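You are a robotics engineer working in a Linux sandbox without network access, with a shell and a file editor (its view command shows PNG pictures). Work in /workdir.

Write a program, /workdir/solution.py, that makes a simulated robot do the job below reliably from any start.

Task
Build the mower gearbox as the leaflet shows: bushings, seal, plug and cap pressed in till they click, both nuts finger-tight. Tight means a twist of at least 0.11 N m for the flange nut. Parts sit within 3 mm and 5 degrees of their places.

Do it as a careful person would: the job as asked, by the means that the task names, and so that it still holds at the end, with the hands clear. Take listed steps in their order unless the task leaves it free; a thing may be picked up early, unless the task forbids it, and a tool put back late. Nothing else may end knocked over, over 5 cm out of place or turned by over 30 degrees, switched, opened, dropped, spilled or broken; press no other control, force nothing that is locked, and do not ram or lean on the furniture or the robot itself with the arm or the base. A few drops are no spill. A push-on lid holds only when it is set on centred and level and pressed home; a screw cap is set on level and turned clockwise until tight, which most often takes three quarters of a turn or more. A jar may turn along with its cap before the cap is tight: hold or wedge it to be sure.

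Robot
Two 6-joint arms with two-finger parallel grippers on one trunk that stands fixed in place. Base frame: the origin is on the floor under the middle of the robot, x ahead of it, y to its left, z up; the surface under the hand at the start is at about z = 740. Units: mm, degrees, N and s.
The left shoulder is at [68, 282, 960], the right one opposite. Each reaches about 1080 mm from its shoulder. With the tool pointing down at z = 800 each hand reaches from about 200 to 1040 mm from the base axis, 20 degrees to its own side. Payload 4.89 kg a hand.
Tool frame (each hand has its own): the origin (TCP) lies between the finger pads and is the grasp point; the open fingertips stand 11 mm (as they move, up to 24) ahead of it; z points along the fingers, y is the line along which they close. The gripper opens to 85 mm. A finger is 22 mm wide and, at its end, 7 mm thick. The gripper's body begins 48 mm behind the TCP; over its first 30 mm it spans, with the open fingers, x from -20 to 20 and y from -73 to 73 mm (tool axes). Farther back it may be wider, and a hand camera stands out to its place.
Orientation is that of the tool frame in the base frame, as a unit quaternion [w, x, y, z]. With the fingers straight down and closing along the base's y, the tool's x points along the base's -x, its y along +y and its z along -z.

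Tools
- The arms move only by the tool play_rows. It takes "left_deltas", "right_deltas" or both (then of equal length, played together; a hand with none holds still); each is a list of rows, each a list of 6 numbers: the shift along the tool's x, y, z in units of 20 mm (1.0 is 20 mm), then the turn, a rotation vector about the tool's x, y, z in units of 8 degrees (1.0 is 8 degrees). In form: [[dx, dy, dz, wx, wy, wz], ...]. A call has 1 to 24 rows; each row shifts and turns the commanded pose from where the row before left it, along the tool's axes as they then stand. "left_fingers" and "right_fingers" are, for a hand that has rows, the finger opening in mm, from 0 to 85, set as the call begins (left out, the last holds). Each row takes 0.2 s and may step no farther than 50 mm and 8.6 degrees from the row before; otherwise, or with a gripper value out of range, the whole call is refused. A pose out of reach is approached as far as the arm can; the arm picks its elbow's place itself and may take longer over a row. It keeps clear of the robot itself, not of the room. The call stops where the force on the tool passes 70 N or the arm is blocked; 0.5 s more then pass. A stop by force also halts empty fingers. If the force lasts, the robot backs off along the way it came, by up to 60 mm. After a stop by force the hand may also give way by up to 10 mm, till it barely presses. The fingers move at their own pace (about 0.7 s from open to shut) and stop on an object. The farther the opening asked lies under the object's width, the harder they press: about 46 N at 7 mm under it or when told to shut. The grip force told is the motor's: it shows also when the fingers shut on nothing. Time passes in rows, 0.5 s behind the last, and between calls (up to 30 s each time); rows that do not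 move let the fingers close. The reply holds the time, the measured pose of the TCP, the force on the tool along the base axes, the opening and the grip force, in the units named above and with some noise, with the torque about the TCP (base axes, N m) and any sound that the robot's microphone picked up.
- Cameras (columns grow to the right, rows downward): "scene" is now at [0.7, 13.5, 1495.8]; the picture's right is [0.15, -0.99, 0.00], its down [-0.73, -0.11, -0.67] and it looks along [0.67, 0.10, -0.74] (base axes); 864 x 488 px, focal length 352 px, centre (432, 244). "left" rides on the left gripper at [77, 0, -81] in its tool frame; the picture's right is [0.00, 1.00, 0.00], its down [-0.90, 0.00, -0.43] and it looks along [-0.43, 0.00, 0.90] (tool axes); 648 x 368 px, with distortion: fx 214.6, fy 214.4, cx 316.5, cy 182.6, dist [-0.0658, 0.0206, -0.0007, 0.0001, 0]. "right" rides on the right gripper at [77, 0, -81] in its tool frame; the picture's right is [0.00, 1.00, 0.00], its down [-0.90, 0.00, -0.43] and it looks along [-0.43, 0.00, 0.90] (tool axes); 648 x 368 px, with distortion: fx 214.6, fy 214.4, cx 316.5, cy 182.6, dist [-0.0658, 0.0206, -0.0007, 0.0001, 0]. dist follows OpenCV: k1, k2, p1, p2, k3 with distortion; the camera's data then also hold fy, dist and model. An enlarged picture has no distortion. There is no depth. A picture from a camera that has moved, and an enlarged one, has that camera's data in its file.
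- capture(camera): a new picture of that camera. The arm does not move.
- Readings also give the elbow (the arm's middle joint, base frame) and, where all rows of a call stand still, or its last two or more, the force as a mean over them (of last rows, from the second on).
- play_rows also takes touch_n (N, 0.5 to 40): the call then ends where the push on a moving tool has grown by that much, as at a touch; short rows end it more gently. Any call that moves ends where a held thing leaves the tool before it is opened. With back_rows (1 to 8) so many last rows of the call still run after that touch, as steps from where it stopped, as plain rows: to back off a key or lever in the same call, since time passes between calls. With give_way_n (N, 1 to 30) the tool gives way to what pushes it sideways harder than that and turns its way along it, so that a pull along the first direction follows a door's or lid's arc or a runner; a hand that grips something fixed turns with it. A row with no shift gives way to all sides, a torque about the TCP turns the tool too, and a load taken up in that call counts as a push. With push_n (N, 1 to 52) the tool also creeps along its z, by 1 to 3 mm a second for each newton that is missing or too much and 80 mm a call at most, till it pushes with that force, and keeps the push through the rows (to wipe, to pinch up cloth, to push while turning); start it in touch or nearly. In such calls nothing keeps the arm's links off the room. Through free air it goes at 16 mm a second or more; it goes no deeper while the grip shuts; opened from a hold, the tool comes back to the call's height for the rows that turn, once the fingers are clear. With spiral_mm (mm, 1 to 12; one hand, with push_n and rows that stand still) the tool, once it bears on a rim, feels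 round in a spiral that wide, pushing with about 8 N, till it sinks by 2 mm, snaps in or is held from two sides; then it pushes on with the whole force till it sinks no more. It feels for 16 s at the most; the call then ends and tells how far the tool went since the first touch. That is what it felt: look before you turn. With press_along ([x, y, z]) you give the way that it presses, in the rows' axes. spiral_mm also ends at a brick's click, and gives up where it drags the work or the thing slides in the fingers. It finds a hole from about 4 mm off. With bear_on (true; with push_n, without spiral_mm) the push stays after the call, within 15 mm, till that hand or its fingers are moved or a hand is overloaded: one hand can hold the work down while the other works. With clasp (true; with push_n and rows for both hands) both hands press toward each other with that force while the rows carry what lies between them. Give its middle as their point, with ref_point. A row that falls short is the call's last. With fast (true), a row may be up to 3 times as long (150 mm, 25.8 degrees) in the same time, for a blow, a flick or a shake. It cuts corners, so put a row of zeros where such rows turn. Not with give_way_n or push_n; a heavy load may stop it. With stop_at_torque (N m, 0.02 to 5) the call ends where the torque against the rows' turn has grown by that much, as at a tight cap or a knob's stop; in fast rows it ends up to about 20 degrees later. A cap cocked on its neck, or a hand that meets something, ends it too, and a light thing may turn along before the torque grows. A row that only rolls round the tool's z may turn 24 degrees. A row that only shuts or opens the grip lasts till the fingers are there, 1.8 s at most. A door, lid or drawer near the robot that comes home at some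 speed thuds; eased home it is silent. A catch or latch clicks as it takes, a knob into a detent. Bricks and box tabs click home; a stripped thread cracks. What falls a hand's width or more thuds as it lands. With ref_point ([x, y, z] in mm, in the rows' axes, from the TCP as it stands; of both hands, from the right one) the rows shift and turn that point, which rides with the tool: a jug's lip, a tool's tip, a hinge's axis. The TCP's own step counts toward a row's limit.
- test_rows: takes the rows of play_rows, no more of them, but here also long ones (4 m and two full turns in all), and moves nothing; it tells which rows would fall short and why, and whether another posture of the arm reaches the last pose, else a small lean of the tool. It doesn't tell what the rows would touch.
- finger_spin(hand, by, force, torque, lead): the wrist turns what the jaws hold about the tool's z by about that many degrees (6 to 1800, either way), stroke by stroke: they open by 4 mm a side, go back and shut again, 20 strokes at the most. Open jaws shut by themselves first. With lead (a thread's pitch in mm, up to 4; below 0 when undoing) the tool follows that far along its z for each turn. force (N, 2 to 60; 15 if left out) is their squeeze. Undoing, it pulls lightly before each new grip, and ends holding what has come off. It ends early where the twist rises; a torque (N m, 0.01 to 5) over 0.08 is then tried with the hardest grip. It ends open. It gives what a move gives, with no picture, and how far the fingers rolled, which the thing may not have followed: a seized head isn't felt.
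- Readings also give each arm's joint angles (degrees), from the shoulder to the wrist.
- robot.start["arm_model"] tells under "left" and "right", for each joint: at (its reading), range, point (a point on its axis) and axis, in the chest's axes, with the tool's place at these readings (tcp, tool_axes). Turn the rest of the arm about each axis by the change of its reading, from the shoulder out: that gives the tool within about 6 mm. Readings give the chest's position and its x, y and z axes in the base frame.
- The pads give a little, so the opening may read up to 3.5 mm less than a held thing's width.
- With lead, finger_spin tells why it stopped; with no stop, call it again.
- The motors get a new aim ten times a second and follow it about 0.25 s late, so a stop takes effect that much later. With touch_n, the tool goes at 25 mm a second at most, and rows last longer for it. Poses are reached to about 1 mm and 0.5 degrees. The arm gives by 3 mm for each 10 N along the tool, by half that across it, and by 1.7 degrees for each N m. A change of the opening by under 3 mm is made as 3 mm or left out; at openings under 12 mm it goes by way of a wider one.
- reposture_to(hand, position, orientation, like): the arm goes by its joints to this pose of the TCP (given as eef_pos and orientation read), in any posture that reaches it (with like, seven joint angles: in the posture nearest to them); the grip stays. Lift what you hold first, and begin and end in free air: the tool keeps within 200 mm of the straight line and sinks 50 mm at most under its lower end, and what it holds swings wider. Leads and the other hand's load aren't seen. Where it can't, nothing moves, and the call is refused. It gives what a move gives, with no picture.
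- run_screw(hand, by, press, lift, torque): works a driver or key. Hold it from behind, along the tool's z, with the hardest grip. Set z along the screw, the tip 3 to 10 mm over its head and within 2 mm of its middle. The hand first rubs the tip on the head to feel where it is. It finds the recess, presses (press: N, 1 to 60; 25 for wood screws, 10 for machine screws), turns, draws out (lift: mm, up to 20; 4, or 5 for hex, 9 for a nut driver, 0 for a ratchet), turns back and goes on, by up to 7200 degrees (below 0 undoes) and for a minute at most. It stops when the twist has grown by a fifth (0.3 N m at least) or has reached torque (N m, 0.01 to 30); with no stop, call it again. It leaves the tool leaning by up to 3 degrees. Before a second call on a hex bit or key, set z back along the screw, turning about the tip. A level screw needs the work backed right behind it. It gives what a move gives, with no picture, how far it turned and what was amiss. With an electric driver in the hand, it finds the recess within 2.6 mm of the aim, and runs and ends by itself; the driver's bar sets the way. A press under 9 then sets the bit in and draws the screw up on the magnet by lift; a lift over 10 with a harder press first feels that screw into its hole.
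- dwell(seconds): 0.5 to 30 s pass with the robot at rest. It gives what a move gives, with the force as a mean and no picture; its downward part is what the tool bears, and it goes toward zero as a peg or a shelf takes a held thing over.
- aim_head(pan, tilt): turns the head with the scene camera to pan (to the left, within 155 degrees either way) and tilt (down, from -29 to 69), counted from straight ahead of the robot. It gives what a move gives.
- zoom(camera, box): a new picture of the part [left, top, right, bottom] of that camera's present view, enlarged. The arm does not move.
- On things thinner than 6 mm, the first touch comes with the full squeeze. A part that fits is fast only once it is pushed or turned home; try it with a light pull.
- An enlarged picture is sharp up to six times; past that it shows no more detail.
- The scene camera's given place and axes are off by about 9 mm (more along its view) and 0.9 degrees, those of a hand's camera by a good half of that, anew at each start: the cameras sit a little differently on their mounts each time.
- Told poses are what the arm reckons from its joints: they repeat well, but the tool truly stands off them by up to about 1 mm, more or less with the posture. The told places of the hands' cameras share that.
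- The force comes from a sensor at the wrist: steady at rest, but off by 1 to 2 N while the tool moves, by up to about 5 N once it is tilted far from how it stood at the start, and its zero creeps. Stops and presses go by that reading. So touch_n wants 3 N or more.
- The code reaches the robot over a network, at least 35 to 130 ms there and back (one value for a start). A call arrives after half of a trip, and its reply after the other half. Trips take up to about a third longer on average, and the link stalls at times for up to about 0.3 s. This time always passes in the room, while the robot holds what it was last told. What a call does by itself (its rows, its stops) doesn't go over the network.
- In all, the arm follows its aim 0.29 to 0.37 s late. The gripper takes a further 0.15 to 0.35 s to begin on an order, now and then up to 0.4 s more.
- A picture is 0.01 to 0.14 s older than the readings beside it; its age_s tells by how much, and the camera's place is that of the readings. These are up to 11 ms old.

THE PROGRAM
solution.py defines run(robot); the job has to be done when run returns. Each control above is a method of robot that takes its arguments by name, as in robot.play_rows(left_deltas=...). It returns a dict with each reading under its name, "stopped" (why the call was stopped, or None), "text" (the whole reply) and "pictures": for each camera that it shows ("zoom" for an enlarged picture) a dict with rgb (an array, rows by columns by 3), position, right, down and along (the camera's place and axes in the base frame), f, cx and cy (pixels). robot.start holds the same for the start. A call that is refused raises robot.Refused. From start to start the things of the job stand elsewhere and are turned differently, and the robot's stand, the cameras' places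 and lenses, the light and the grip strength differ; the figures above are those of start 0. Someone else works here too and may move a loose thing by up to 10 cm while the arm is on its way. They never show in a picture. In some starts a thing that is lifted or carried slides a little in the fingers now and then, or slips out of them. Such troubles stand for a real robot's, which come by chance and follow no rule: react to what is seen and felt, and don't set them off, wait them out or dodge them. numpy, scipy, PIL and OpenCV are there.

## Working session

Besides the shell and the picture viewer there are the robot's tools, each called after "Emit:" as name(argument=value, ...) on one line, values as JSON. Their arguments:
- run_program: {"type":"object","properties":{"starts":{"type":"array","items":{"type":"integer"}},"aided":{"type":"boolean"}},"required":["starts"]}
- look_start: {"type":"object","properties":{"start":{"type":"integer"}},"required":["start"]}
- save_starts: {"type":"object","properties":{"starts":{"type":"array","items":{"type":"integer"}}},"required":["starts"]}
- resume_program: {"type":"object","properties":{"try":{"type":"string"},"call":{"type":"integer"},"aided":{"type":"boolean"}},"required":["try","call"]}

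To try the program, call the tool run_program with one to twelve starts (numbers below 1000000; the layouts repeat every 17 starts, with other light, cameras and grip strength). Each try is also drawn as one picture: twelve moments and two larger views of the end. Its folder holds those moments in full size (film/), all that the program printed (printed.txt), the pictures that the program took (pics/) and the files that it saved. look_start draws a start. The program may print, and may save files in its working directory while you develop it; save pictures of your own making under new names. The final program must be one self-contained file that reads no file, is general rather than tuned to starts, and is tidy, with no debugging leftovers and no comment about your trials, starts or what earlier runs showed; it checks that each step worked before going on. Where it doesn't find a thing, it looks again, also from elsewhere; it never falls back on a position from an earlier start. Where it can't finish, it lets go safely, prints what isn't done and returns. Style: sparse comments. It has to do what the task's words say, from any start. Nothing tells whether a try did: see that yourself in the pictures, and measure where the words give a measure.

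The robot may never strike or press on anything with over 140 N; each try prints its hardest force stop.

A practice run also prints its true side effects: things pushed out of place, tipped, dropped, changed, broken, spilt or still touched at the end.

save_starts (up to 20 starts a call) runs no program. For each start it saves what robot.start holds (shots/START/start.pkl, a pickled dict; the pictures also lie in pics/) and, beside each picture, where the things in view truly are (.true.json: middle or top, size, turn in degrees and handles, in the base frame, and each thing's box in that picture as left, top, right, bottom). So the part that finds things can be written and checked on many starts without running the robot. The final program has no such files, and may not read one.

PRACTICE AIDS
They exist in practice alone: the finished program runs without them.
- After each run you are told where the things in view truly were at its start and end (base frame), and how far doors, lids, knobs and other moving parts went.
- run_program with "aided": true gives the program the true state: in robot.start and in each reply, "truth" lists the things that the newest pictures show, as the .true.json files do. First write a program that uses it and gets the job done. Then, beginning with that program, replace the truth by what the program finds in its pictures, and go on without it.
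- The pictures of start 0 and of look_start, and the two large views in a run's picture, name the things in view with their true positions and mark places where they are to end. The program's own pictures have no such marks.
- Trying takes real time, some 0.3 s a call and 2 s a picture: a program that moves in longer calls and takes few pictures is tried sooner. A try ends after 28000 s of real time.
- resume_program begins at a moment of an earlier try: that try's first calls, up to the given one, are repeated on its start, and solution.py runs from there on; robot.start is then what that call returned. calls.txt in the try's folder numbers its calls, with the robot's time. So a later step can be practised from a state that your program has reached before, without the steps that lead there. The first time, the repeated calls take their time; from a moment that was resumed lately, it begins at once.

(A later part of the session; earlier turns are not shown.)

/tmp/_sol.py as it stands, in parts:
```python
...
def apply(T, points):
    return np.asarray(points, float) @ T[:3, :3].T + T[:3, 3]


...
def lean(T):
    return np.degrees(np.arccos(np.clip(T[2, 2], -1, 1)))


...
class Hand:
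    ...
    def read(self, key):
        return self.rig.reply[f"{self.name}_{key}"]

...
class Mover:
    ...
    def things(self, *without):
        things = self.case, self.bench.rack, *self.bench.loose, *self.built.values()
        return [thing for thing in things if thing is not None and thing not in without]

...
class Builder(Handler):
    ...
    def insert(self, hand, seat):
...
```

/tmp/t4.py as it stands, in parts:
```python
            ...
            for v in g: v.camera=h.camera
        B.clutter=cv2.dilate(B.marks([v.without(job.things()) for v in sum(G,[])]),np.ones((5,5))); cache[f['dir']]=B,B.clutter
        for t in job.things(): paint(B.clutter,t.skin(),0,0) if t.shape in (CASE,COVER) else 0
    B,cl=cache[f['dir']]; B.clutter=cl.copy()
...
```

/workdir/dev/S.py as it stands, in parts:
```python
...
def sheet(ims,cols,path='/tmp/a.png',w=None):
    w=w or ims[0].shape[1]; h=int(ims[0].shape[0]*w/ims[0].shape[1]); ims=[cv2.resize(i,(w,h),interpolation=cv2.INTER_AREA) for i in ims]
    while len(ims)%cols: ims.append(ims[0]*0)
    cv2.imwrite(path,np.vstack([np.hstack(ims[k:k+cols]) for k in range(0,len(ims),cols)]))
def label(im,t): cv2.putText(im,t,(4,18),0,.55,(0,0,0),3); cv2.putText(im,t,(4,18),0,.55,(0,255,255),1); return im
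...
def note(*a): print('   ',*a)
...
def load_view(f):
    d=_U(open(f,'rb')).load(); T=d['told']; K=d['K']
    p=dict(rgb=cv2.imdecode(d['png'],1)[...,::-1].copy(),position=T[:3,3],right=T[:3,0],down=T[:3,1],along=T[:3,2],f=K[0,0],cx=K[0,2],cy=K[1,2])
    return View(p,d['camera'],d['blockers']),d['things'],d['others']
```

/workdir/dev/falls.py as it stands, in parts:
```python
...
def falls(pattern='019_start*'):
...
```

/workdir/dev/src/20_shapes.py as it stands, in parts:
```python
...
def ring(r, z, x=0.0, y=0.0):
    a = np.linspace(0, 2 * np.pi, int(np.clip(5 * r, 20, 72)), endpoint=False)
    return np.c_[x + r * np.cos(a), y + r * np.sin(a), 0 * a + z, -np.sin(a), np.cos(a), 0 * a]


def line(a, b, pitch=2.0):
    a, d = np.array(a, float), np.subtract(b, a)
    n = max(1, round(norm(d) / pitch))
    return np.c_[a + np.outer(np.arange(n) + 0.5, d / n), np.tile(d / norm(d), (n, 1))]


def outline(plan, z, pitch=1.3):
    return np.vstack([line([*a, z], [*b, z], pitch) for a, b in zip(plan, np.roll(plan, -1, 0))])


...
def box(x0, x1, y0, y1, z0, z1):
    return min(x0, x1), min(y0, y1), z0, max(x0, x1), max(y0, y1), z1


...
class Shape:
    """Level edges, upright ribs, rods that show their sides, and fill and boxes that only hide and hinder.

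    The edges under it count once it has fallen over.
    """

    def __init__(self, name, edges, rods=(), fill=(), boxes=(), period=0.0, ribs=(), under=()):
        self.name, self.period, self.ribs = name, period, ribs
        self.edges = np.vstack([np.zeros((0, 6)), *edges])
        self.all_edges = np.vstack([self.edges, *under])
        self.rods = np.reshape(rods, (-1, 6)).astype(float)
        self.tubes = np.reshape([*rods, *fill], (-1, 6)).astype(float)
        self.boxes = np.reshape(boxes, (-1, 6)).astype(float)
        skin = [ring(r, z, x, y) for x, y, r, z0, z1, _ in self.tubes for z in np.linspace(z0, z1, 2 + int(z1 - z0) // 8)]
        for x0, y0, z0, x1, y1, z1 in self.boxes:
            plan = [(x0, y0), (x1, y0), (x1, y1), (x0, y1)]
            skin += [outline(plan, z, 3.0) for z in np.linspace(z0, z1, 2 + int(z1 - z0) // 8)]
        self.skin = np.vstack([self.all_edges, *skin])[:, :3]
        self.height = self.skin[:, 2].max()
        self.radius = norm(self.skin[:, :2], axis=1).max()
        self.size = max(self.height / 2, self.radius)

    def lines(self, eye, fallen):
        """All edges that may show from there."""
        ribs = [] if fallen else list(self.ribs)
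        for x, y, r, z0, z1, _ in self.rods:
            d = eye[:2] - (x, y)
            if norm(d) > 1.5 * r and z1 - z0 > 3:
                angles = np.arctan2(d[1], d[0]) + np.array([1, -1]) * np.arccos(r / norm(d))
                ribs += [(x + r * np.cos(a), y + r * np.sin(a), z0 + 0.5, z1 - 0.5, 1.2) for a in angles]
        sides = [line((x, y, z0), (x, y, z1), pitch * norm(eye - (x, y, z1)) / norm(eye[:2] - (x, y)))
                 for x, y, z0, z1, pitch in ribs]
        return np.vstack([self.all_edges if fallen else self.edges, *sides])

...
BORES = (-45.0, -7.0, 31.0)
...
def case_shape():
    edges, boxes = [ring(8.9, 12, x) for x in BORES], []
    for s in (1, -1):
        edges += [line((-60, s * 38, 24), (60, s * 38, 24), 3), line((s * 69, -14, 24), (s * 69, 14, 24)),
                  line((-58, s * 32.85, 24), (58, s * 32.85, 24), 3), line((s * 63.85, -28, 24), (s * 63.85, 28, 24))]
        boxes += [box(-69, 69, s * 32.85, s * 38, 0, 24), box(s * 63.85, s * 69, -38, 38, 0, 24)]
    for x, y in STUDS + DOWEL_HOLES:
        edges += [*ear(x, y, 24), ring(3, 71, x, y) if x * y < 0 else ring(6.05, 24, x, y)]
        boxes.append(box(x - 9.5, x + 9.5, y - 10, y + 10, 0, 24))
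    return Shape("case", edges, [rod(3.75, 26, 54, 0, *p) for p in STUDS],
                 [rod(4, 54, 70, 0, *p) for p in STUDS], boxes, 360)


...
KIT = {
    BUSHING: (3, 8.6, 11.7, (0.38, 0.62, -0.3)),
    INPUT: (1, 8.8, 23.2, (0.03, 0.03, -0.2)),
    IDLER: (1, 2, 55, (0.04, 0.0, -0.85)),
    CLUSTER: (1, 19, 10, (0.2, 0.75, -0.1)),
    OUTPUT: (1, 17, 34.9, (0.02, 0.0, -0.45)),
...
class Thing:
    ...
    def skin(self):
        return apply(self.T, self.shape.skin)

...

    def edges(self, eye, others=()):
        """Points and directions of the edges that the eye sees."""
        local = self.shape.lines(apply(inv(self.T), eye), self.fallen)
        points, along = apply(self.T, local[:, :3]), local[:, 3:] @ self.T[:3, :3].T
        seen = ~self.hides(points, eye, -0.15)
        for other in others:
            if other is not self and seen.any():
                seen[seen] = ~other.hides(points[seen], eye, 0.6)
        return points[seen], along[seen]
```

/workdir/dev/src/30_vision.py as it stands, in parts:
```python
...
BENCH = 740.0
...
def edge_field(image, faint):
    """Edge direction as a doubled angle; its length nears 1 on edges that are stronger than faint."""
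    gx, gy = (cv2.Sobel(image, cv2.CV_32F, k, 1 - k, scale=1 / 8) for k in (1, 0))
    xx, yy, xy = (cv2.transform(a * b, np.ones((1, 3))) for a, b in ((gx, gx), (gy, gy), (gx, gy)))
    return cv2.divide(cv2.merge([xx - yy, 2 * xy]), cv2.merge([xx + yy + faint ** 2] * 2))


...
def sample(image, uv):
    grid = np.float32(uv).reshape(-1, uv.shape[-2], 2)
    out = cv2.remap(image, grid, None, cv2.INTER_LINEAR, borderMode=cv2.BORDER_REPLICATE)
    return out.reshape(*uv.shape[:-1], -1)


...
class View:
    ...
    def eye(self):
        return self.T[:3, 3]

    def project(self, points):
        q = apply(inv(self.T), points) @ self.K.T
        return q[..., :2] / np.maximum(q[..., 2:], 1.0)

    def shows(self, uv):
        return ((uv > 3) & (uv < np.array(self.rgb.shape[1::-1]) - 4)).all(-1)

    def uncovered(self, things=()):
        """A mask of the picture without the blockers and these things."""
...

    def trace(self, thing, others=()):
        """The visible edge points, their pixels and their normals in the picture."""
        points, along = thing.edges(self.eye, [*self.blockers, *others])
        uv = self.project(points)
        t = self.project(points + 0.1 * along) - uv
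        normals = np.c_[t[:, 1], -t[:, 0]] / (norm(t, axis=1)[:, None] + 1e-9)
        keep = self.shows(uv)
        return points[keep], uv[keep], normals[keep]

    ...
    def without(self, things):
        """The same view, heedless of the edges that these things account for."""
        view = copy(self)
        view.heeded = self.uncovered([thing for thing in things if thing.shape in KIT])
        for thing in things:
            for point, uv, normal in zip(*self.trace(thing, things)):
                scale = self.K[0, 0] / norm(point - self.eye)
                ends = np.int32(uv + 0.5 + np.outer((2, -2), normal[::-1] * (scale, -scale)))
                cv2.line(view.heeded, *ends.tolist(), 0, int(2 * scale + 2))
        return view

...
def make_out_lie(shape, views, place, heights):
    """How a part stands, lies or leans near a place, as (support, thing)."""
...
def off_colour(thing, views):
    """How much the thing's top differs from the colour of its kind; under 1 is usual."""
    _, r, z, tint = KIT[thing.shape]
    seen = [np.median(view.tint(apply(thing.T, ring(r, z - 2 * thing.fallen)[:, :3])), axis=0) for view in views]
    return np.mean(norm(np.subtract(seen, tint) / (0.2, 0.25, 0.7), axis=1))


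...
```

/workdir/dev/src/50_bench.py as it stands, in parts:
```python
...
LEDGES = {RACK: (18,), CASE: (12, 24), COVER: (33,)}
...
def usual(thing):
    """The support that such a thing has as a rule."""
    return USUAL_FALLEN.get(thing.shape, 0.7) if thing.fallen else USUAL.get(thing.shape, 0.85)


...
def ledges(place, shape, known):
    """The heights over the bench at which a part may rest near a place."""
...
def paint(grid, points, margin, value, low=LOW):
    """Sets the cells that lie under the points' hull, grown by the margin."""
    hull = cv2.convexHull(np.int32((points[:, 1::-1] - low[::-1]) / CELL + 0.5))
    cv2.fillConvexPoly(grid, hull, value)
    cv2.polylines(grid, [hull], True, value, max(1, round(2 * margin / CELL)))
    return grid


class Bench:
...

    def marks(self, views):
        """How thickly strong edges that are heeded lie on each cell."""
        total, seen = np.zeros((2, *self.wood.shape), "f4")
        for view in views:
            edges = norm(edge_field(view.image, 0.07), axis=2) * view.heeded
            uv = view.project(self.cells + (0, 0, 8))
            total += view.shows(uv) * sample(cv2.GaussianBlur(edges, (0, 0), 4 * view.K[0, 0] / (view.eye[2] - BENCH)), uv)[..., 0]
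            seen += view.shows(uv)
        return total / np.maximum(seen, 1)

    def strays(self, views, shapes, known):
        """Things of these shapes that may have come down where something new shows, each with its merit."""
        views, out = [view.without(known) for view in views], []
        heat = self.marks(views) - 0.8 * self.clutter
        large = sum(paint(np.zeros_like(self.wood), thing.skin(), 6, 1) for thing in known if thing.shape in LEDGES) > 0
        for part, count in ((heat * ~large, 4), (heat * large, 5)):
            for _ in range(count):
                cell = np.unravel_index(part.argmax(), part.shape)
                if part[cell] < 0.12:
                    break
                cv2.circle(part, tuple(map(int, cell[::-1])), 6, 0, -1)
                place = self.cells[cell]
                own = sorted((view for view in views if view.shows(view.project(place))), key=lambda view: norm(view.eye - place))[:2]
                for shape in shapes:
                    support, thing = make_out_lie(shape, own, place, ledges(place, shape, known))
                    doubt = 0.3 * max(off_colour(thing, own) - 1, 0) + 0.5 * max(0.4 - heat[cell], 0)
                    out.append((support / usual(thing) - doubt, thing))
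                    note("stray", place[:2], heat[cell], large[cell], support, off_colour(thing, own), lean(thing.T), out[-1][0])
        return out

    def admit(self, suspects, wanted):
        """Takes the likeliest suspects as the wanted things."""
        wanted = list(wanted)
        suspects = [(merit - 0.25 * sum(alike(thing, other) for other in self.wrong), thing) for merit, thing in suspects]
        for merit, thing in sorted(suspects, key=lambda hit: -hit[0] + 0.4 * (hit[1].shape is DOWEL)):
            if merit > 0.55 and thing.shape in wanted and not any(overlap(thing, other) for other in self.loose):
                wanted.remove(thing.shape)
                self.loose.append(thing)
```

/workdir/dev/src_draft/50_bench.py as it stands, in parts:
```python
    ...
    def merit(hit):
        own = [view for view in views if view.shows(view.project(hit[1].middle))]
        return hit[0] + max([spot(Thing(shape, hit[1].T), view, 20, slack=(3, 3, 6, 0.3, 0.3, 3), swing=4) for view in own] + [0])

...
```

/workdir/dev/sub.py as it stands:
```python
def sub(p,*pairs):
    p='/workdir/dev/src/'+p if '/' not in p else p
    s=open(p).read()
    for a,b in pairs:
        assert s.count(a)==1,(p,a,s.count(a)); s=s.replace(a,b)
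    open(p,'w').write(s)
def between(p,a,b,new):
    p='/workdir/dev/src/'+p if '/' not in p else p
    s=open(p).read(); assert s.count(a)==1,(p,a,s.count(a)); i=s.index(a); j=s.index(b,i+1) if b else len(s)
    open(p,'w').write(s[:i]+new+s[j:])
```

View /tmp/a.png

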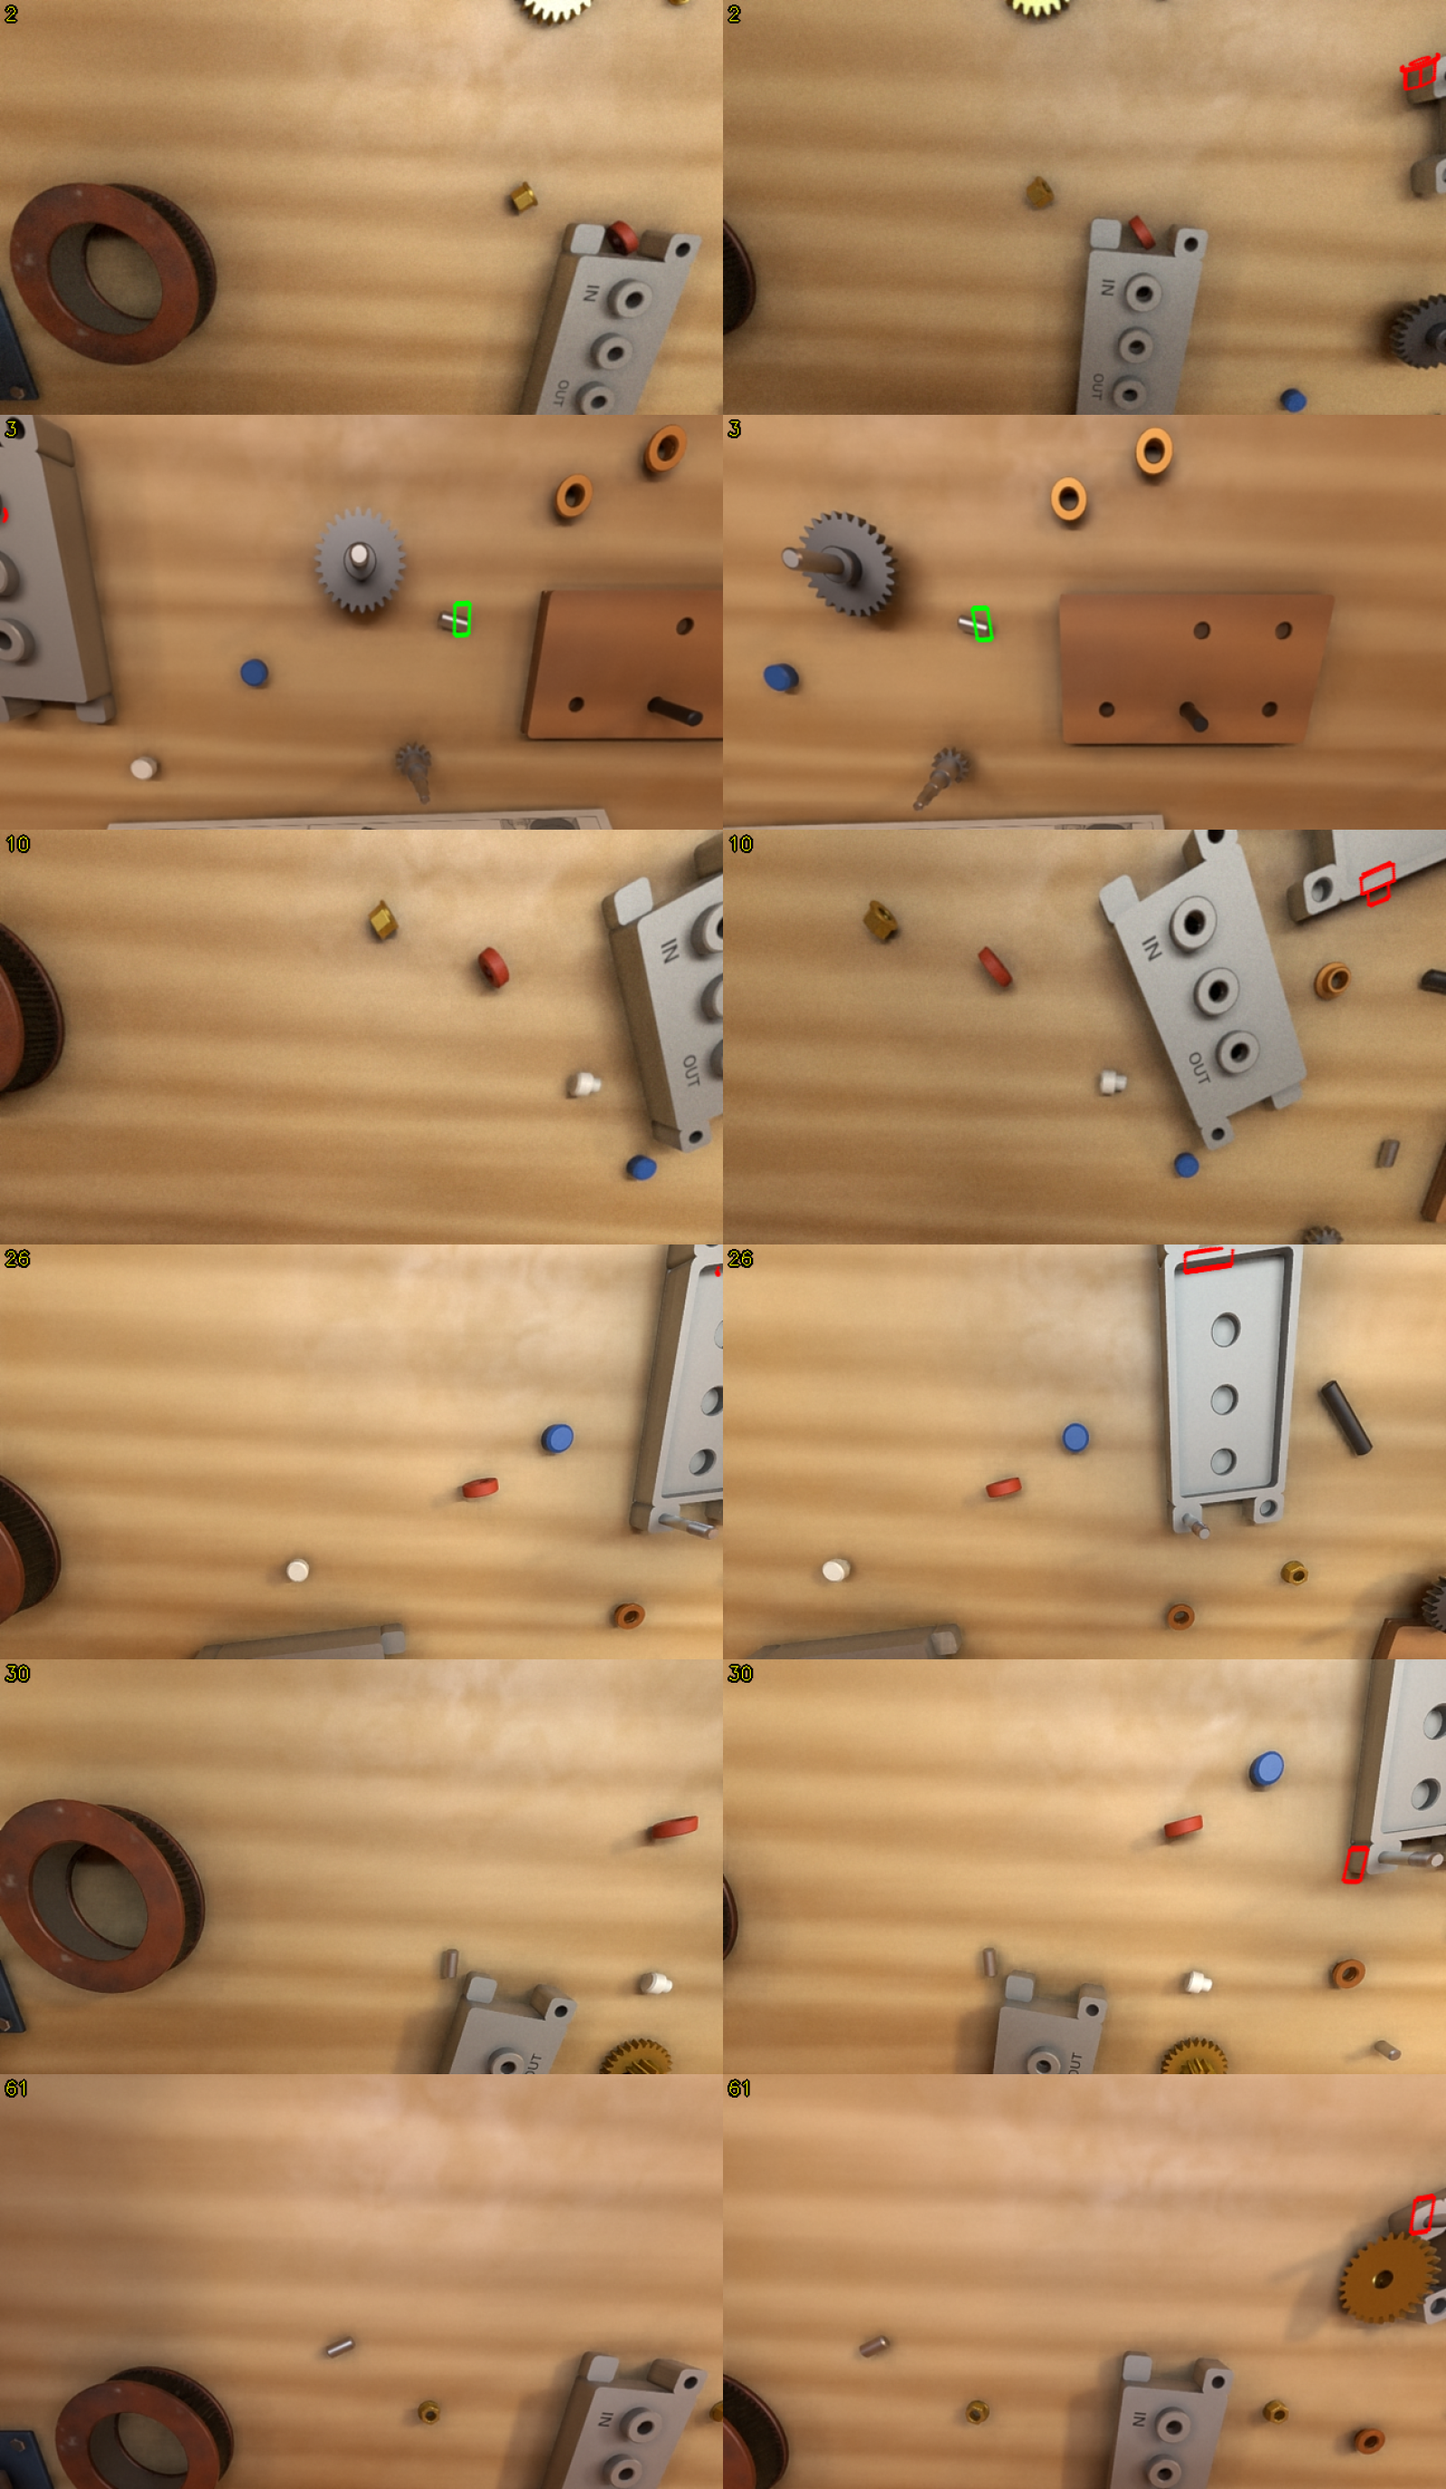

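```bash
cd /workdir/dev; cat > /tmp/e.py <<'EOF'
exec(open('/workdir/dev/sub.py').read())
sub('20_shapes.py',
("""        self.all_edges = np.vstack([self.edges, *under])
""",""),
("""            skin += [outline(plan, z, 3.0) for z in np.linspace(z0, z1, 2 + int(z1 - z0) // 8)]
""","""            skin += [outline(plan, z, 3.0) for z in np.linspace(z0, z1, 2 + int(z1 - z0) // 8)[1:-1]]
            under = [*under, outline(plan, z0, 3.0), outline(plan, z1, 3.0), *(line((*p, z0), (*p, z1), 4.0) for p in plan)]
        self.all_edges = np.vstack([self.edges, *under])
"""),
("    The edges under it count once it has fallen over.\n","    The edges under it, and those of its boxes, count only where all are asked for.\n"),
("""    def lines(self, eye, fallen):
        \"\"\"All edges that may show from there.\"\"\"
        ribs = [] if fallen else list(self.ribs)""","""    def lines(self, eye, every):
        \"\"\"The edges that may show from there.\"\"\"
        ribs = [] if every else list(self.ribs)"""),
("self.all_edges if fallen else","self.all_edges if every else"),
("    def edges(self, eye, others=()):","    def edges(self, eye, others=(), every=False):"),
("apply(inv(self.T), eye), self.fallen)","apply(inv(self.T), eye), every or self.fallen)"),
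("""[ring(8.9, 12, x) for x in BORES], []""","""[ring(8.9, 12, x) for x in BORES], [box(-63.85, 63.85, -32.85, 32.85, 0, 12)]"""),
)
sub('30_vision.py',
("    def trace(self, thing, others=()):","    def trace(self, thing, others=(), every=False):"),
("thing.edges(self.eye, [*self.blockers, *others])","thing.edges(self.eye, [*self.blockers, *others], every)"),
("""        view.heeded = self.uncovered([thing for thing in things if thing.shape in KIT])
        for thing in things:
            for point, uv, normal in zip(*self.trace(thing, things)):
""","""        view.heeded = self.uncovered([thing for thing in things if thing.shape in KIT])
        for thing in (thing for thing in things if thing.shape not in KIT):
            for point, uv, normal in zip(*self.trace(thing, things, True)):
"""),
("int(2 * scale + 2))","int(2.5 * scale + 2))"),
)
between('50_bench.py','    def marks(self','    def admit(self','''    def marks(self, views):
        """How thickly strong edges that are heeded lie on each cell; unseen cells count as rather thick."""
        total, seen = np.zeros((2, *self.wood.shape), "f4")
        for view in views:
            edges = norm(edge_field(view.image, 0.07), axis=2) * view.heeded
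            uv = view.project(self.cells + (0, 0, 8))
            total += view.shows(uv) * sample(cv2.GaussianBlur(edges, (0, 0), 4 * view.K[0, 0] / (view.eye[2] - BENCH)), uv)[..., 0]
            seen += view.shows(uv)
        return total / np.maximum(seen, 1), seen > 0

    def strays(self, views, shapes, known):
        """Things of these shapes that may have come down where something new shows, each with its merit."""
        views, out = [view.without(known) for view in views], []
        heat = self.marks(views)[0] - self.clutter
        large = sum(paint(np.zeros_like(self.wood), thing.skin(), 3, 1) for thing in known if thing.shape in LEDGES) > 0
        for part, count, bonus in ((heat * ~large, 12, 0.2), (heat * large, 8, -0.1)):
            for _ in range(count):
                cell = np.unravel_index(part.argmax(), part.shape)
                if part[cell] < 0.12:
                    break
                cv2.circle(part, tuple(map(int, cell[::-1])), 5, 0, -1)
                place = self.cells[cell]
                own = sorted((view for view in views if view.shows(view.project(place))), key=lambda view: norm(view.eye - place))[:2]
                for shape in shapes:
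                    support, thing = make_out_lie(shape, own, place, ledges(place, shape, known))
                    doubt = 0.3 * max(off_colour(thing, own) - 1, 0) + max(0.5 - heat[cell], 0) + 0.15 * (len(own) < 2)
                    out.append((min(support / usual(thing), 1.1) + bonus - doubt, thing))
                    note("stray", place[:2], heat[cell], large[cell], support, off_colour(thing, own), lean(thing.T), out[-1][0])
        return out

''')
EOF
python3 /tmp/e.py
sed -i 's/^def note(\*a): print.*/def note(*a): print("   ",*["%.2f"%x if isinstance(x,(float,np.floating)) else x for x in a])/' S.py
python3 - <<'EOF'
s=open('/tmp/t4.py').read()
s=s.replace("B.clutter=cv2.dilate(B.marks([v.without(job.things()) for v in sum(G,[])]),np.ones((5,5)));","m,seen=B.marks([v.without(job.things()) for v in sum(G,[])]); B.clutter=0.8*cv2.dilate(np.where(seen,m,0.5).astype('f4'),np.ones((5,5)));")
s=s.replace("paint(B.clutter,t.skin(),0,0)","paint(B.clutter,t.skin(),16,0)")
open('/tmp/t4.py','w').write(s)
EOF
export OMP_NUM_THREADS=1; (timeout 570 python3 /tmp/t4.py -e > /tmp/o1.txt 2>&1 &) ; timeout 570 python3 /tmp/t4.py -o > /tmp/o2.txt 2>&1; sort -n /tmp/o1.txt /tmp/o2.txt
```

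```text
0 oil se 90 0.80 t 90 z 1 | bad 0.19 t  0 z 1 20s 
2 flange 101 0.88 t  0 z 1 | bad 0.43 t  0 z 1 11s 
3 dowel  90 1.04 t 90 z 0 | bad 0.92 t 90 z 0 10s 
4 output 113 - | bad 0.69 t113 z 0 71s <<<<
5 bushin 180 1.30 t180 z 0 | bad 0.77 t 67 z 0 21s 
6 idler  90 1.21 t 90 z 0 | bad 0.79 t 90 z 0 18s 
7 bushin 67 0.82 t  0 z 0 | bad 0.61 t 67 z 0 12s 
8 cluste 122 - | bad 0.14 t123 z34 20s <<<<
9 pulley 13 1.13 t  0 z 0 | bad 0.78 t 94 z-1 28s 
10 vent p 90 0.90 t  0 z 1 | bad 0.54 t 90 z 1 21s 
11 bushin 180 1.24 t180 z 1 | bad 0.95 t180 z 1 18s 
12 input  99 1.16 t 99 z 0 | bad 0.88 t 99 z24 45s 
13 flange 101 0.85 t  0 z 0 | bad 0.33 t180 z 0 17s 
14 vent p 68 0.98 t  0 z 0 | bad 0.87 t 68 z 0 29s 
15 output 47 0.83 t 47 z 0 | bad 0.53 t113 z 0 54s 
16 bushin 67 1.03 t 67 z 0 | bad 0.64 t  0 z 0 18s 
17 idler  90 1.21 t 90 z 0 | bad 0.45 t 81 z-7 6s 
18 bushin 67 0.80 t180 z 0 | bad 0.87 t 67 z 0 24s <<<<
20 dowel  90 1.13 t 90 z 0 | bad 0.44 t 90 z 0 11s 
21 input  105 0.82 t 99 z24 | bad 0.46 t 99 z 0 57s 
22 dowel  90 0.93 t 90 z 0 | bad 0.61 t  0 z 0 6s 
23 pulley 90 1.18 t 90 z 0 | bad 0.22 t  0 z33 12s 
24 cluste 180 0.64 t180 z 0 | bad -0.00 t123 z24 21s 
25 idler  90 1.23 t 90 z 1 | bad 0.42 t 90 z 1 20s 
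26 oil se 90 1.14 t 90 z 1 | bad 0.36 t 90 z 1 21s 
27 input  99 1.16 t 99 z 1 | bad 0.47 t 99 z13 49s 
28 flange 101 0.86 t  0 z 1 | bad -0.09 t 88 z-2 18s 
29 vent p 90 0.93 t 90 z 1 | bad 0.36 t 90 z 1 25s 
30 dowel  90 0.95 t 90 z 1 | bad 0.87 t 94 z 0 12s 
38 idler  0 0.58 t  2 z 5 | bad 0.50 t 90 z 0 12s 
39 dowel  90 1.04 t 90 z 0 | bad 0.94 t 90 z 0 12s 
41 vent p 90 0.93 t180 z 0 | bad 0.44 t180 z 0 30s 
42 flange 101 0.82 t  0 z 0 | bad 0.14 t101 z 0 20s 
43 output 113 0.92 t113 z-1 | bad 0.73 t113 z 0 43s 
44 bushin 180 1.30 t180 z 0 | bad 0.62 t 67 z 0 22s 
52 input  99 1.11 t 99 z 1 | bad 0.71 t 99 z12 53s 
53 bushin 180 1.30 t180 z 0 | bad 0.81 t 67 z 0 22s 
54 bushin 180 1.30 t180 z 0 | bad 0.75 t 67 z 0 25s 
55 oil se 90 1.11 t 90 z 0 | bad 0.26 t 90 z 0 19s 
57 output 113 0.73 t113 z-0 | bad 0.41 t113 z 0 102s 
58 dowel  90 0.91 t 90 z 1 | bad 1.06 t 82 z-1 11s <<<<
60 cluste 123 0.74 t123 z 0 | bad 0.13 t123 z 1 33s 
62 idler  90 1.26 t 90 z 0 | bad 0.65 t 90 z 0 12s 
```

```bash
cd /workdir/dev; export OMP_NUM_THREADS=1; python3 - <<'EOF'
import sys; sys.path.insert(0,'/workdir/dev')
from falls import *
F=falls(); ims=[]
for k in (4,24,58):
    f=F[k]; print(f['true']['centre'])
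    for p in f['wide']:
        v=load_view(p)[0]; im=v.rgb[...,::-1].copy(); cv2.circle(im,tuple(np.int32(v.project(np.array(f['true']['centre'],float))).tolist()),40,(0,255,0),1); ims.append(label(im,str(k)))
sheet(ims,2,w=500)
EOF
```

```text
[774.0, 407.0, 761.0]
[443.0, 366.0, 756.0]
[561.0, 156.0, 745.0]
```

View /tmp/a.png

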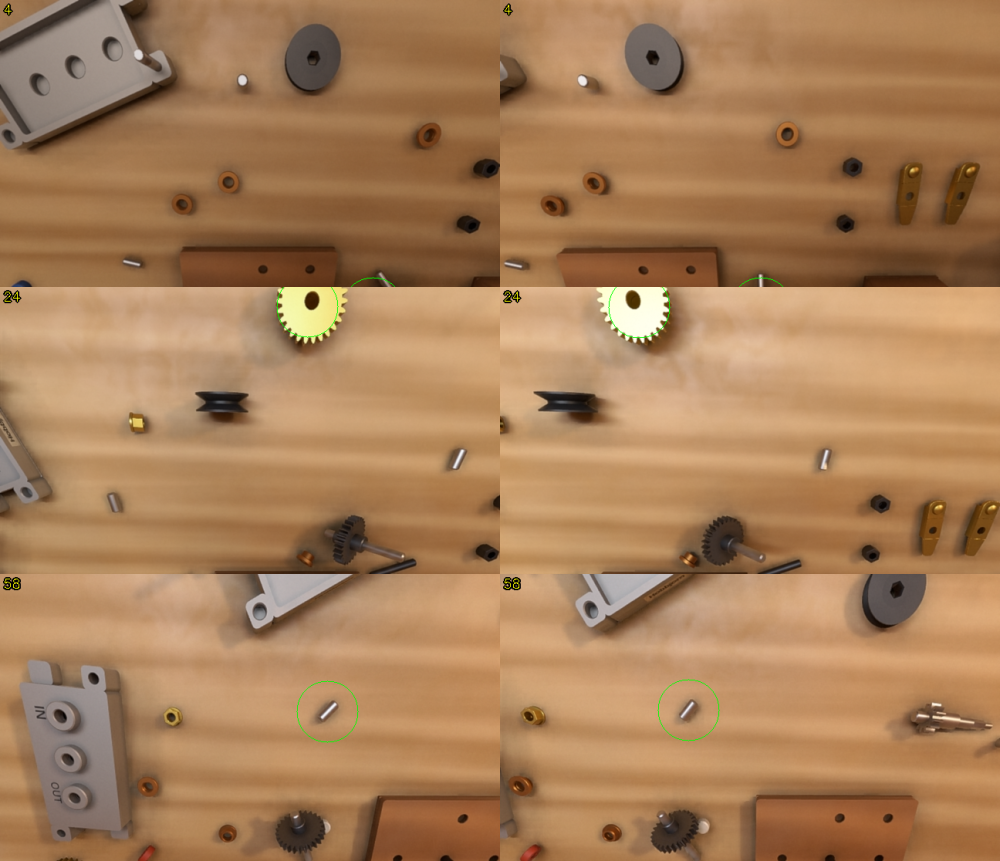

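```bash
cd /workdir/runs; grep -h "^ *bench " 019_start*/log.txt | awk '{printf "%s ", $4} END {print ""}'; python3 - <<'EOF'
import re,glob,collections,numpy as np
d=collections.defaultdict(list); s=collections.defaultdict(list)
for f in glob.glob('/workdir/runs/01[89]_start*/log.txt'):
    for l in open(f):
        m=re.match(r' *inspect ([a-z ]+) ([\d.-]+) ',l)
        if m: n=m[1]; d[n].append(float(m[2]))
        m=re.match(r' *second ([\d.-]+) ',l)
        if m: s[n].append(float(m[1]))
for k,v in d.items(): print(k,len(v),np.sort(v)[:5],np.median(v),'second',np.sort(s[k])[:3])
EOF
grep -h -B1 -A3 "TROUBLE" 019_start{35,44,42,36,46,48}/log.txt | grep -E "^#|dropped" | cut -c1-230 | grep -iE "left the|dropped|leaves|slip" | head -20
```

```text
741.30 740.30 740.50 740.40 740.90 740.80 740.60 740.20 740.40 741.10 740.10 740.50 740.60 740.50 741.00 740.20 740.50 740.10 741.10 739.70 740.30 741.10 740.10 740.20 
case 9 [0.87 0.89 0.92 0.92 0.93] 0.93 second [0.88 0.88 0.91]
bushing 68 [0.66 0.8  0.81 0.83 0.84] 0.97 second [-0.    0.1   0.14]
input shaft 21 [0.19 0.3  0.69 0.7  0.71] 0.85 second [0.72 0.73 0.74]
idler shaft 18 [0.87 0.88 0.89 0.89 0.9 ] 0.95 second [0.89 0.89 0.89]
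cluster gear 32 [0.61 0.88 0.88 0.88 0.89] 0.9 second [0.07 0.77 0.8 ]
output gear 19 [0.6  0.8  0.81 0.83 0.95] 0.96 second [0.28 0.77 0.78]
dowel pin 41 [0.   0.   0.   0.4  0.42] 0.91 second [0.18 0.69 0.72]
cover 27 [0.84 0.87 0.89 0.89 0.9 ] 0.92 second [0.52 0.79 0.79]
flange nut 49 [0.   0.4  0.81 0.82 0.84] 0.92 second [-0.03  0.08  0.14]
vent plug 11 [0.57 0.85 0.86 0.87 0.87] 0.87 second [0.74 0.81 0.83]
oil seal 14 [0.73 0.88 0.92 0.97 0.97] 0.98 second [0.24 0.58 0.66]
pulley 20 [0.43 0.95 0.95 0.95 0.95] 0.96 second [0.89 0.91 0.91]
push cap 15 [0.55 0.55 0.58 0.61 0.94] 0.98 second [0.57 0.59 0.77]
#267 t=399.9 r=1395  right=20 [736.1, 3.2, 888.9] F[0.8, -0.9, 0.0] w66.4 stopped in row 7 (right hand): the held thing left the tool; the commanded pose is now the measured one
      dropped cover [736.     3.64 859.59]
#373 t=937.6 r=5034  left=17 [779.9, 141.5, 885.0] F[0.2, 0.3, 0.1] w8.1 stopped in row 6 (left hand): the held thing left the tool; the commanded pose is now the measured one
      dropped push cap [780.21 141.27 858.69]
#66 t=117.0 r=371  right=15 [812.9, 40.4, 881.4] F[-0.1, -0.1, -0.1] w66.3 stopped in row 6 (right hand): the held thing left the tool; the commanded pose is now the measured one
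      dropped case [812.9   40.54 861.91]
#257 t=422.1 r=1439  left=8 [724.3, 74.3, 819.0] F[-0.5, 0.2, 1.1] w0.0 stopped in row 8 (left hand): the held thing left the tool; the commanded pose is now the measured one
      dropped dowel pin [724.37  74.3  782.19]
```

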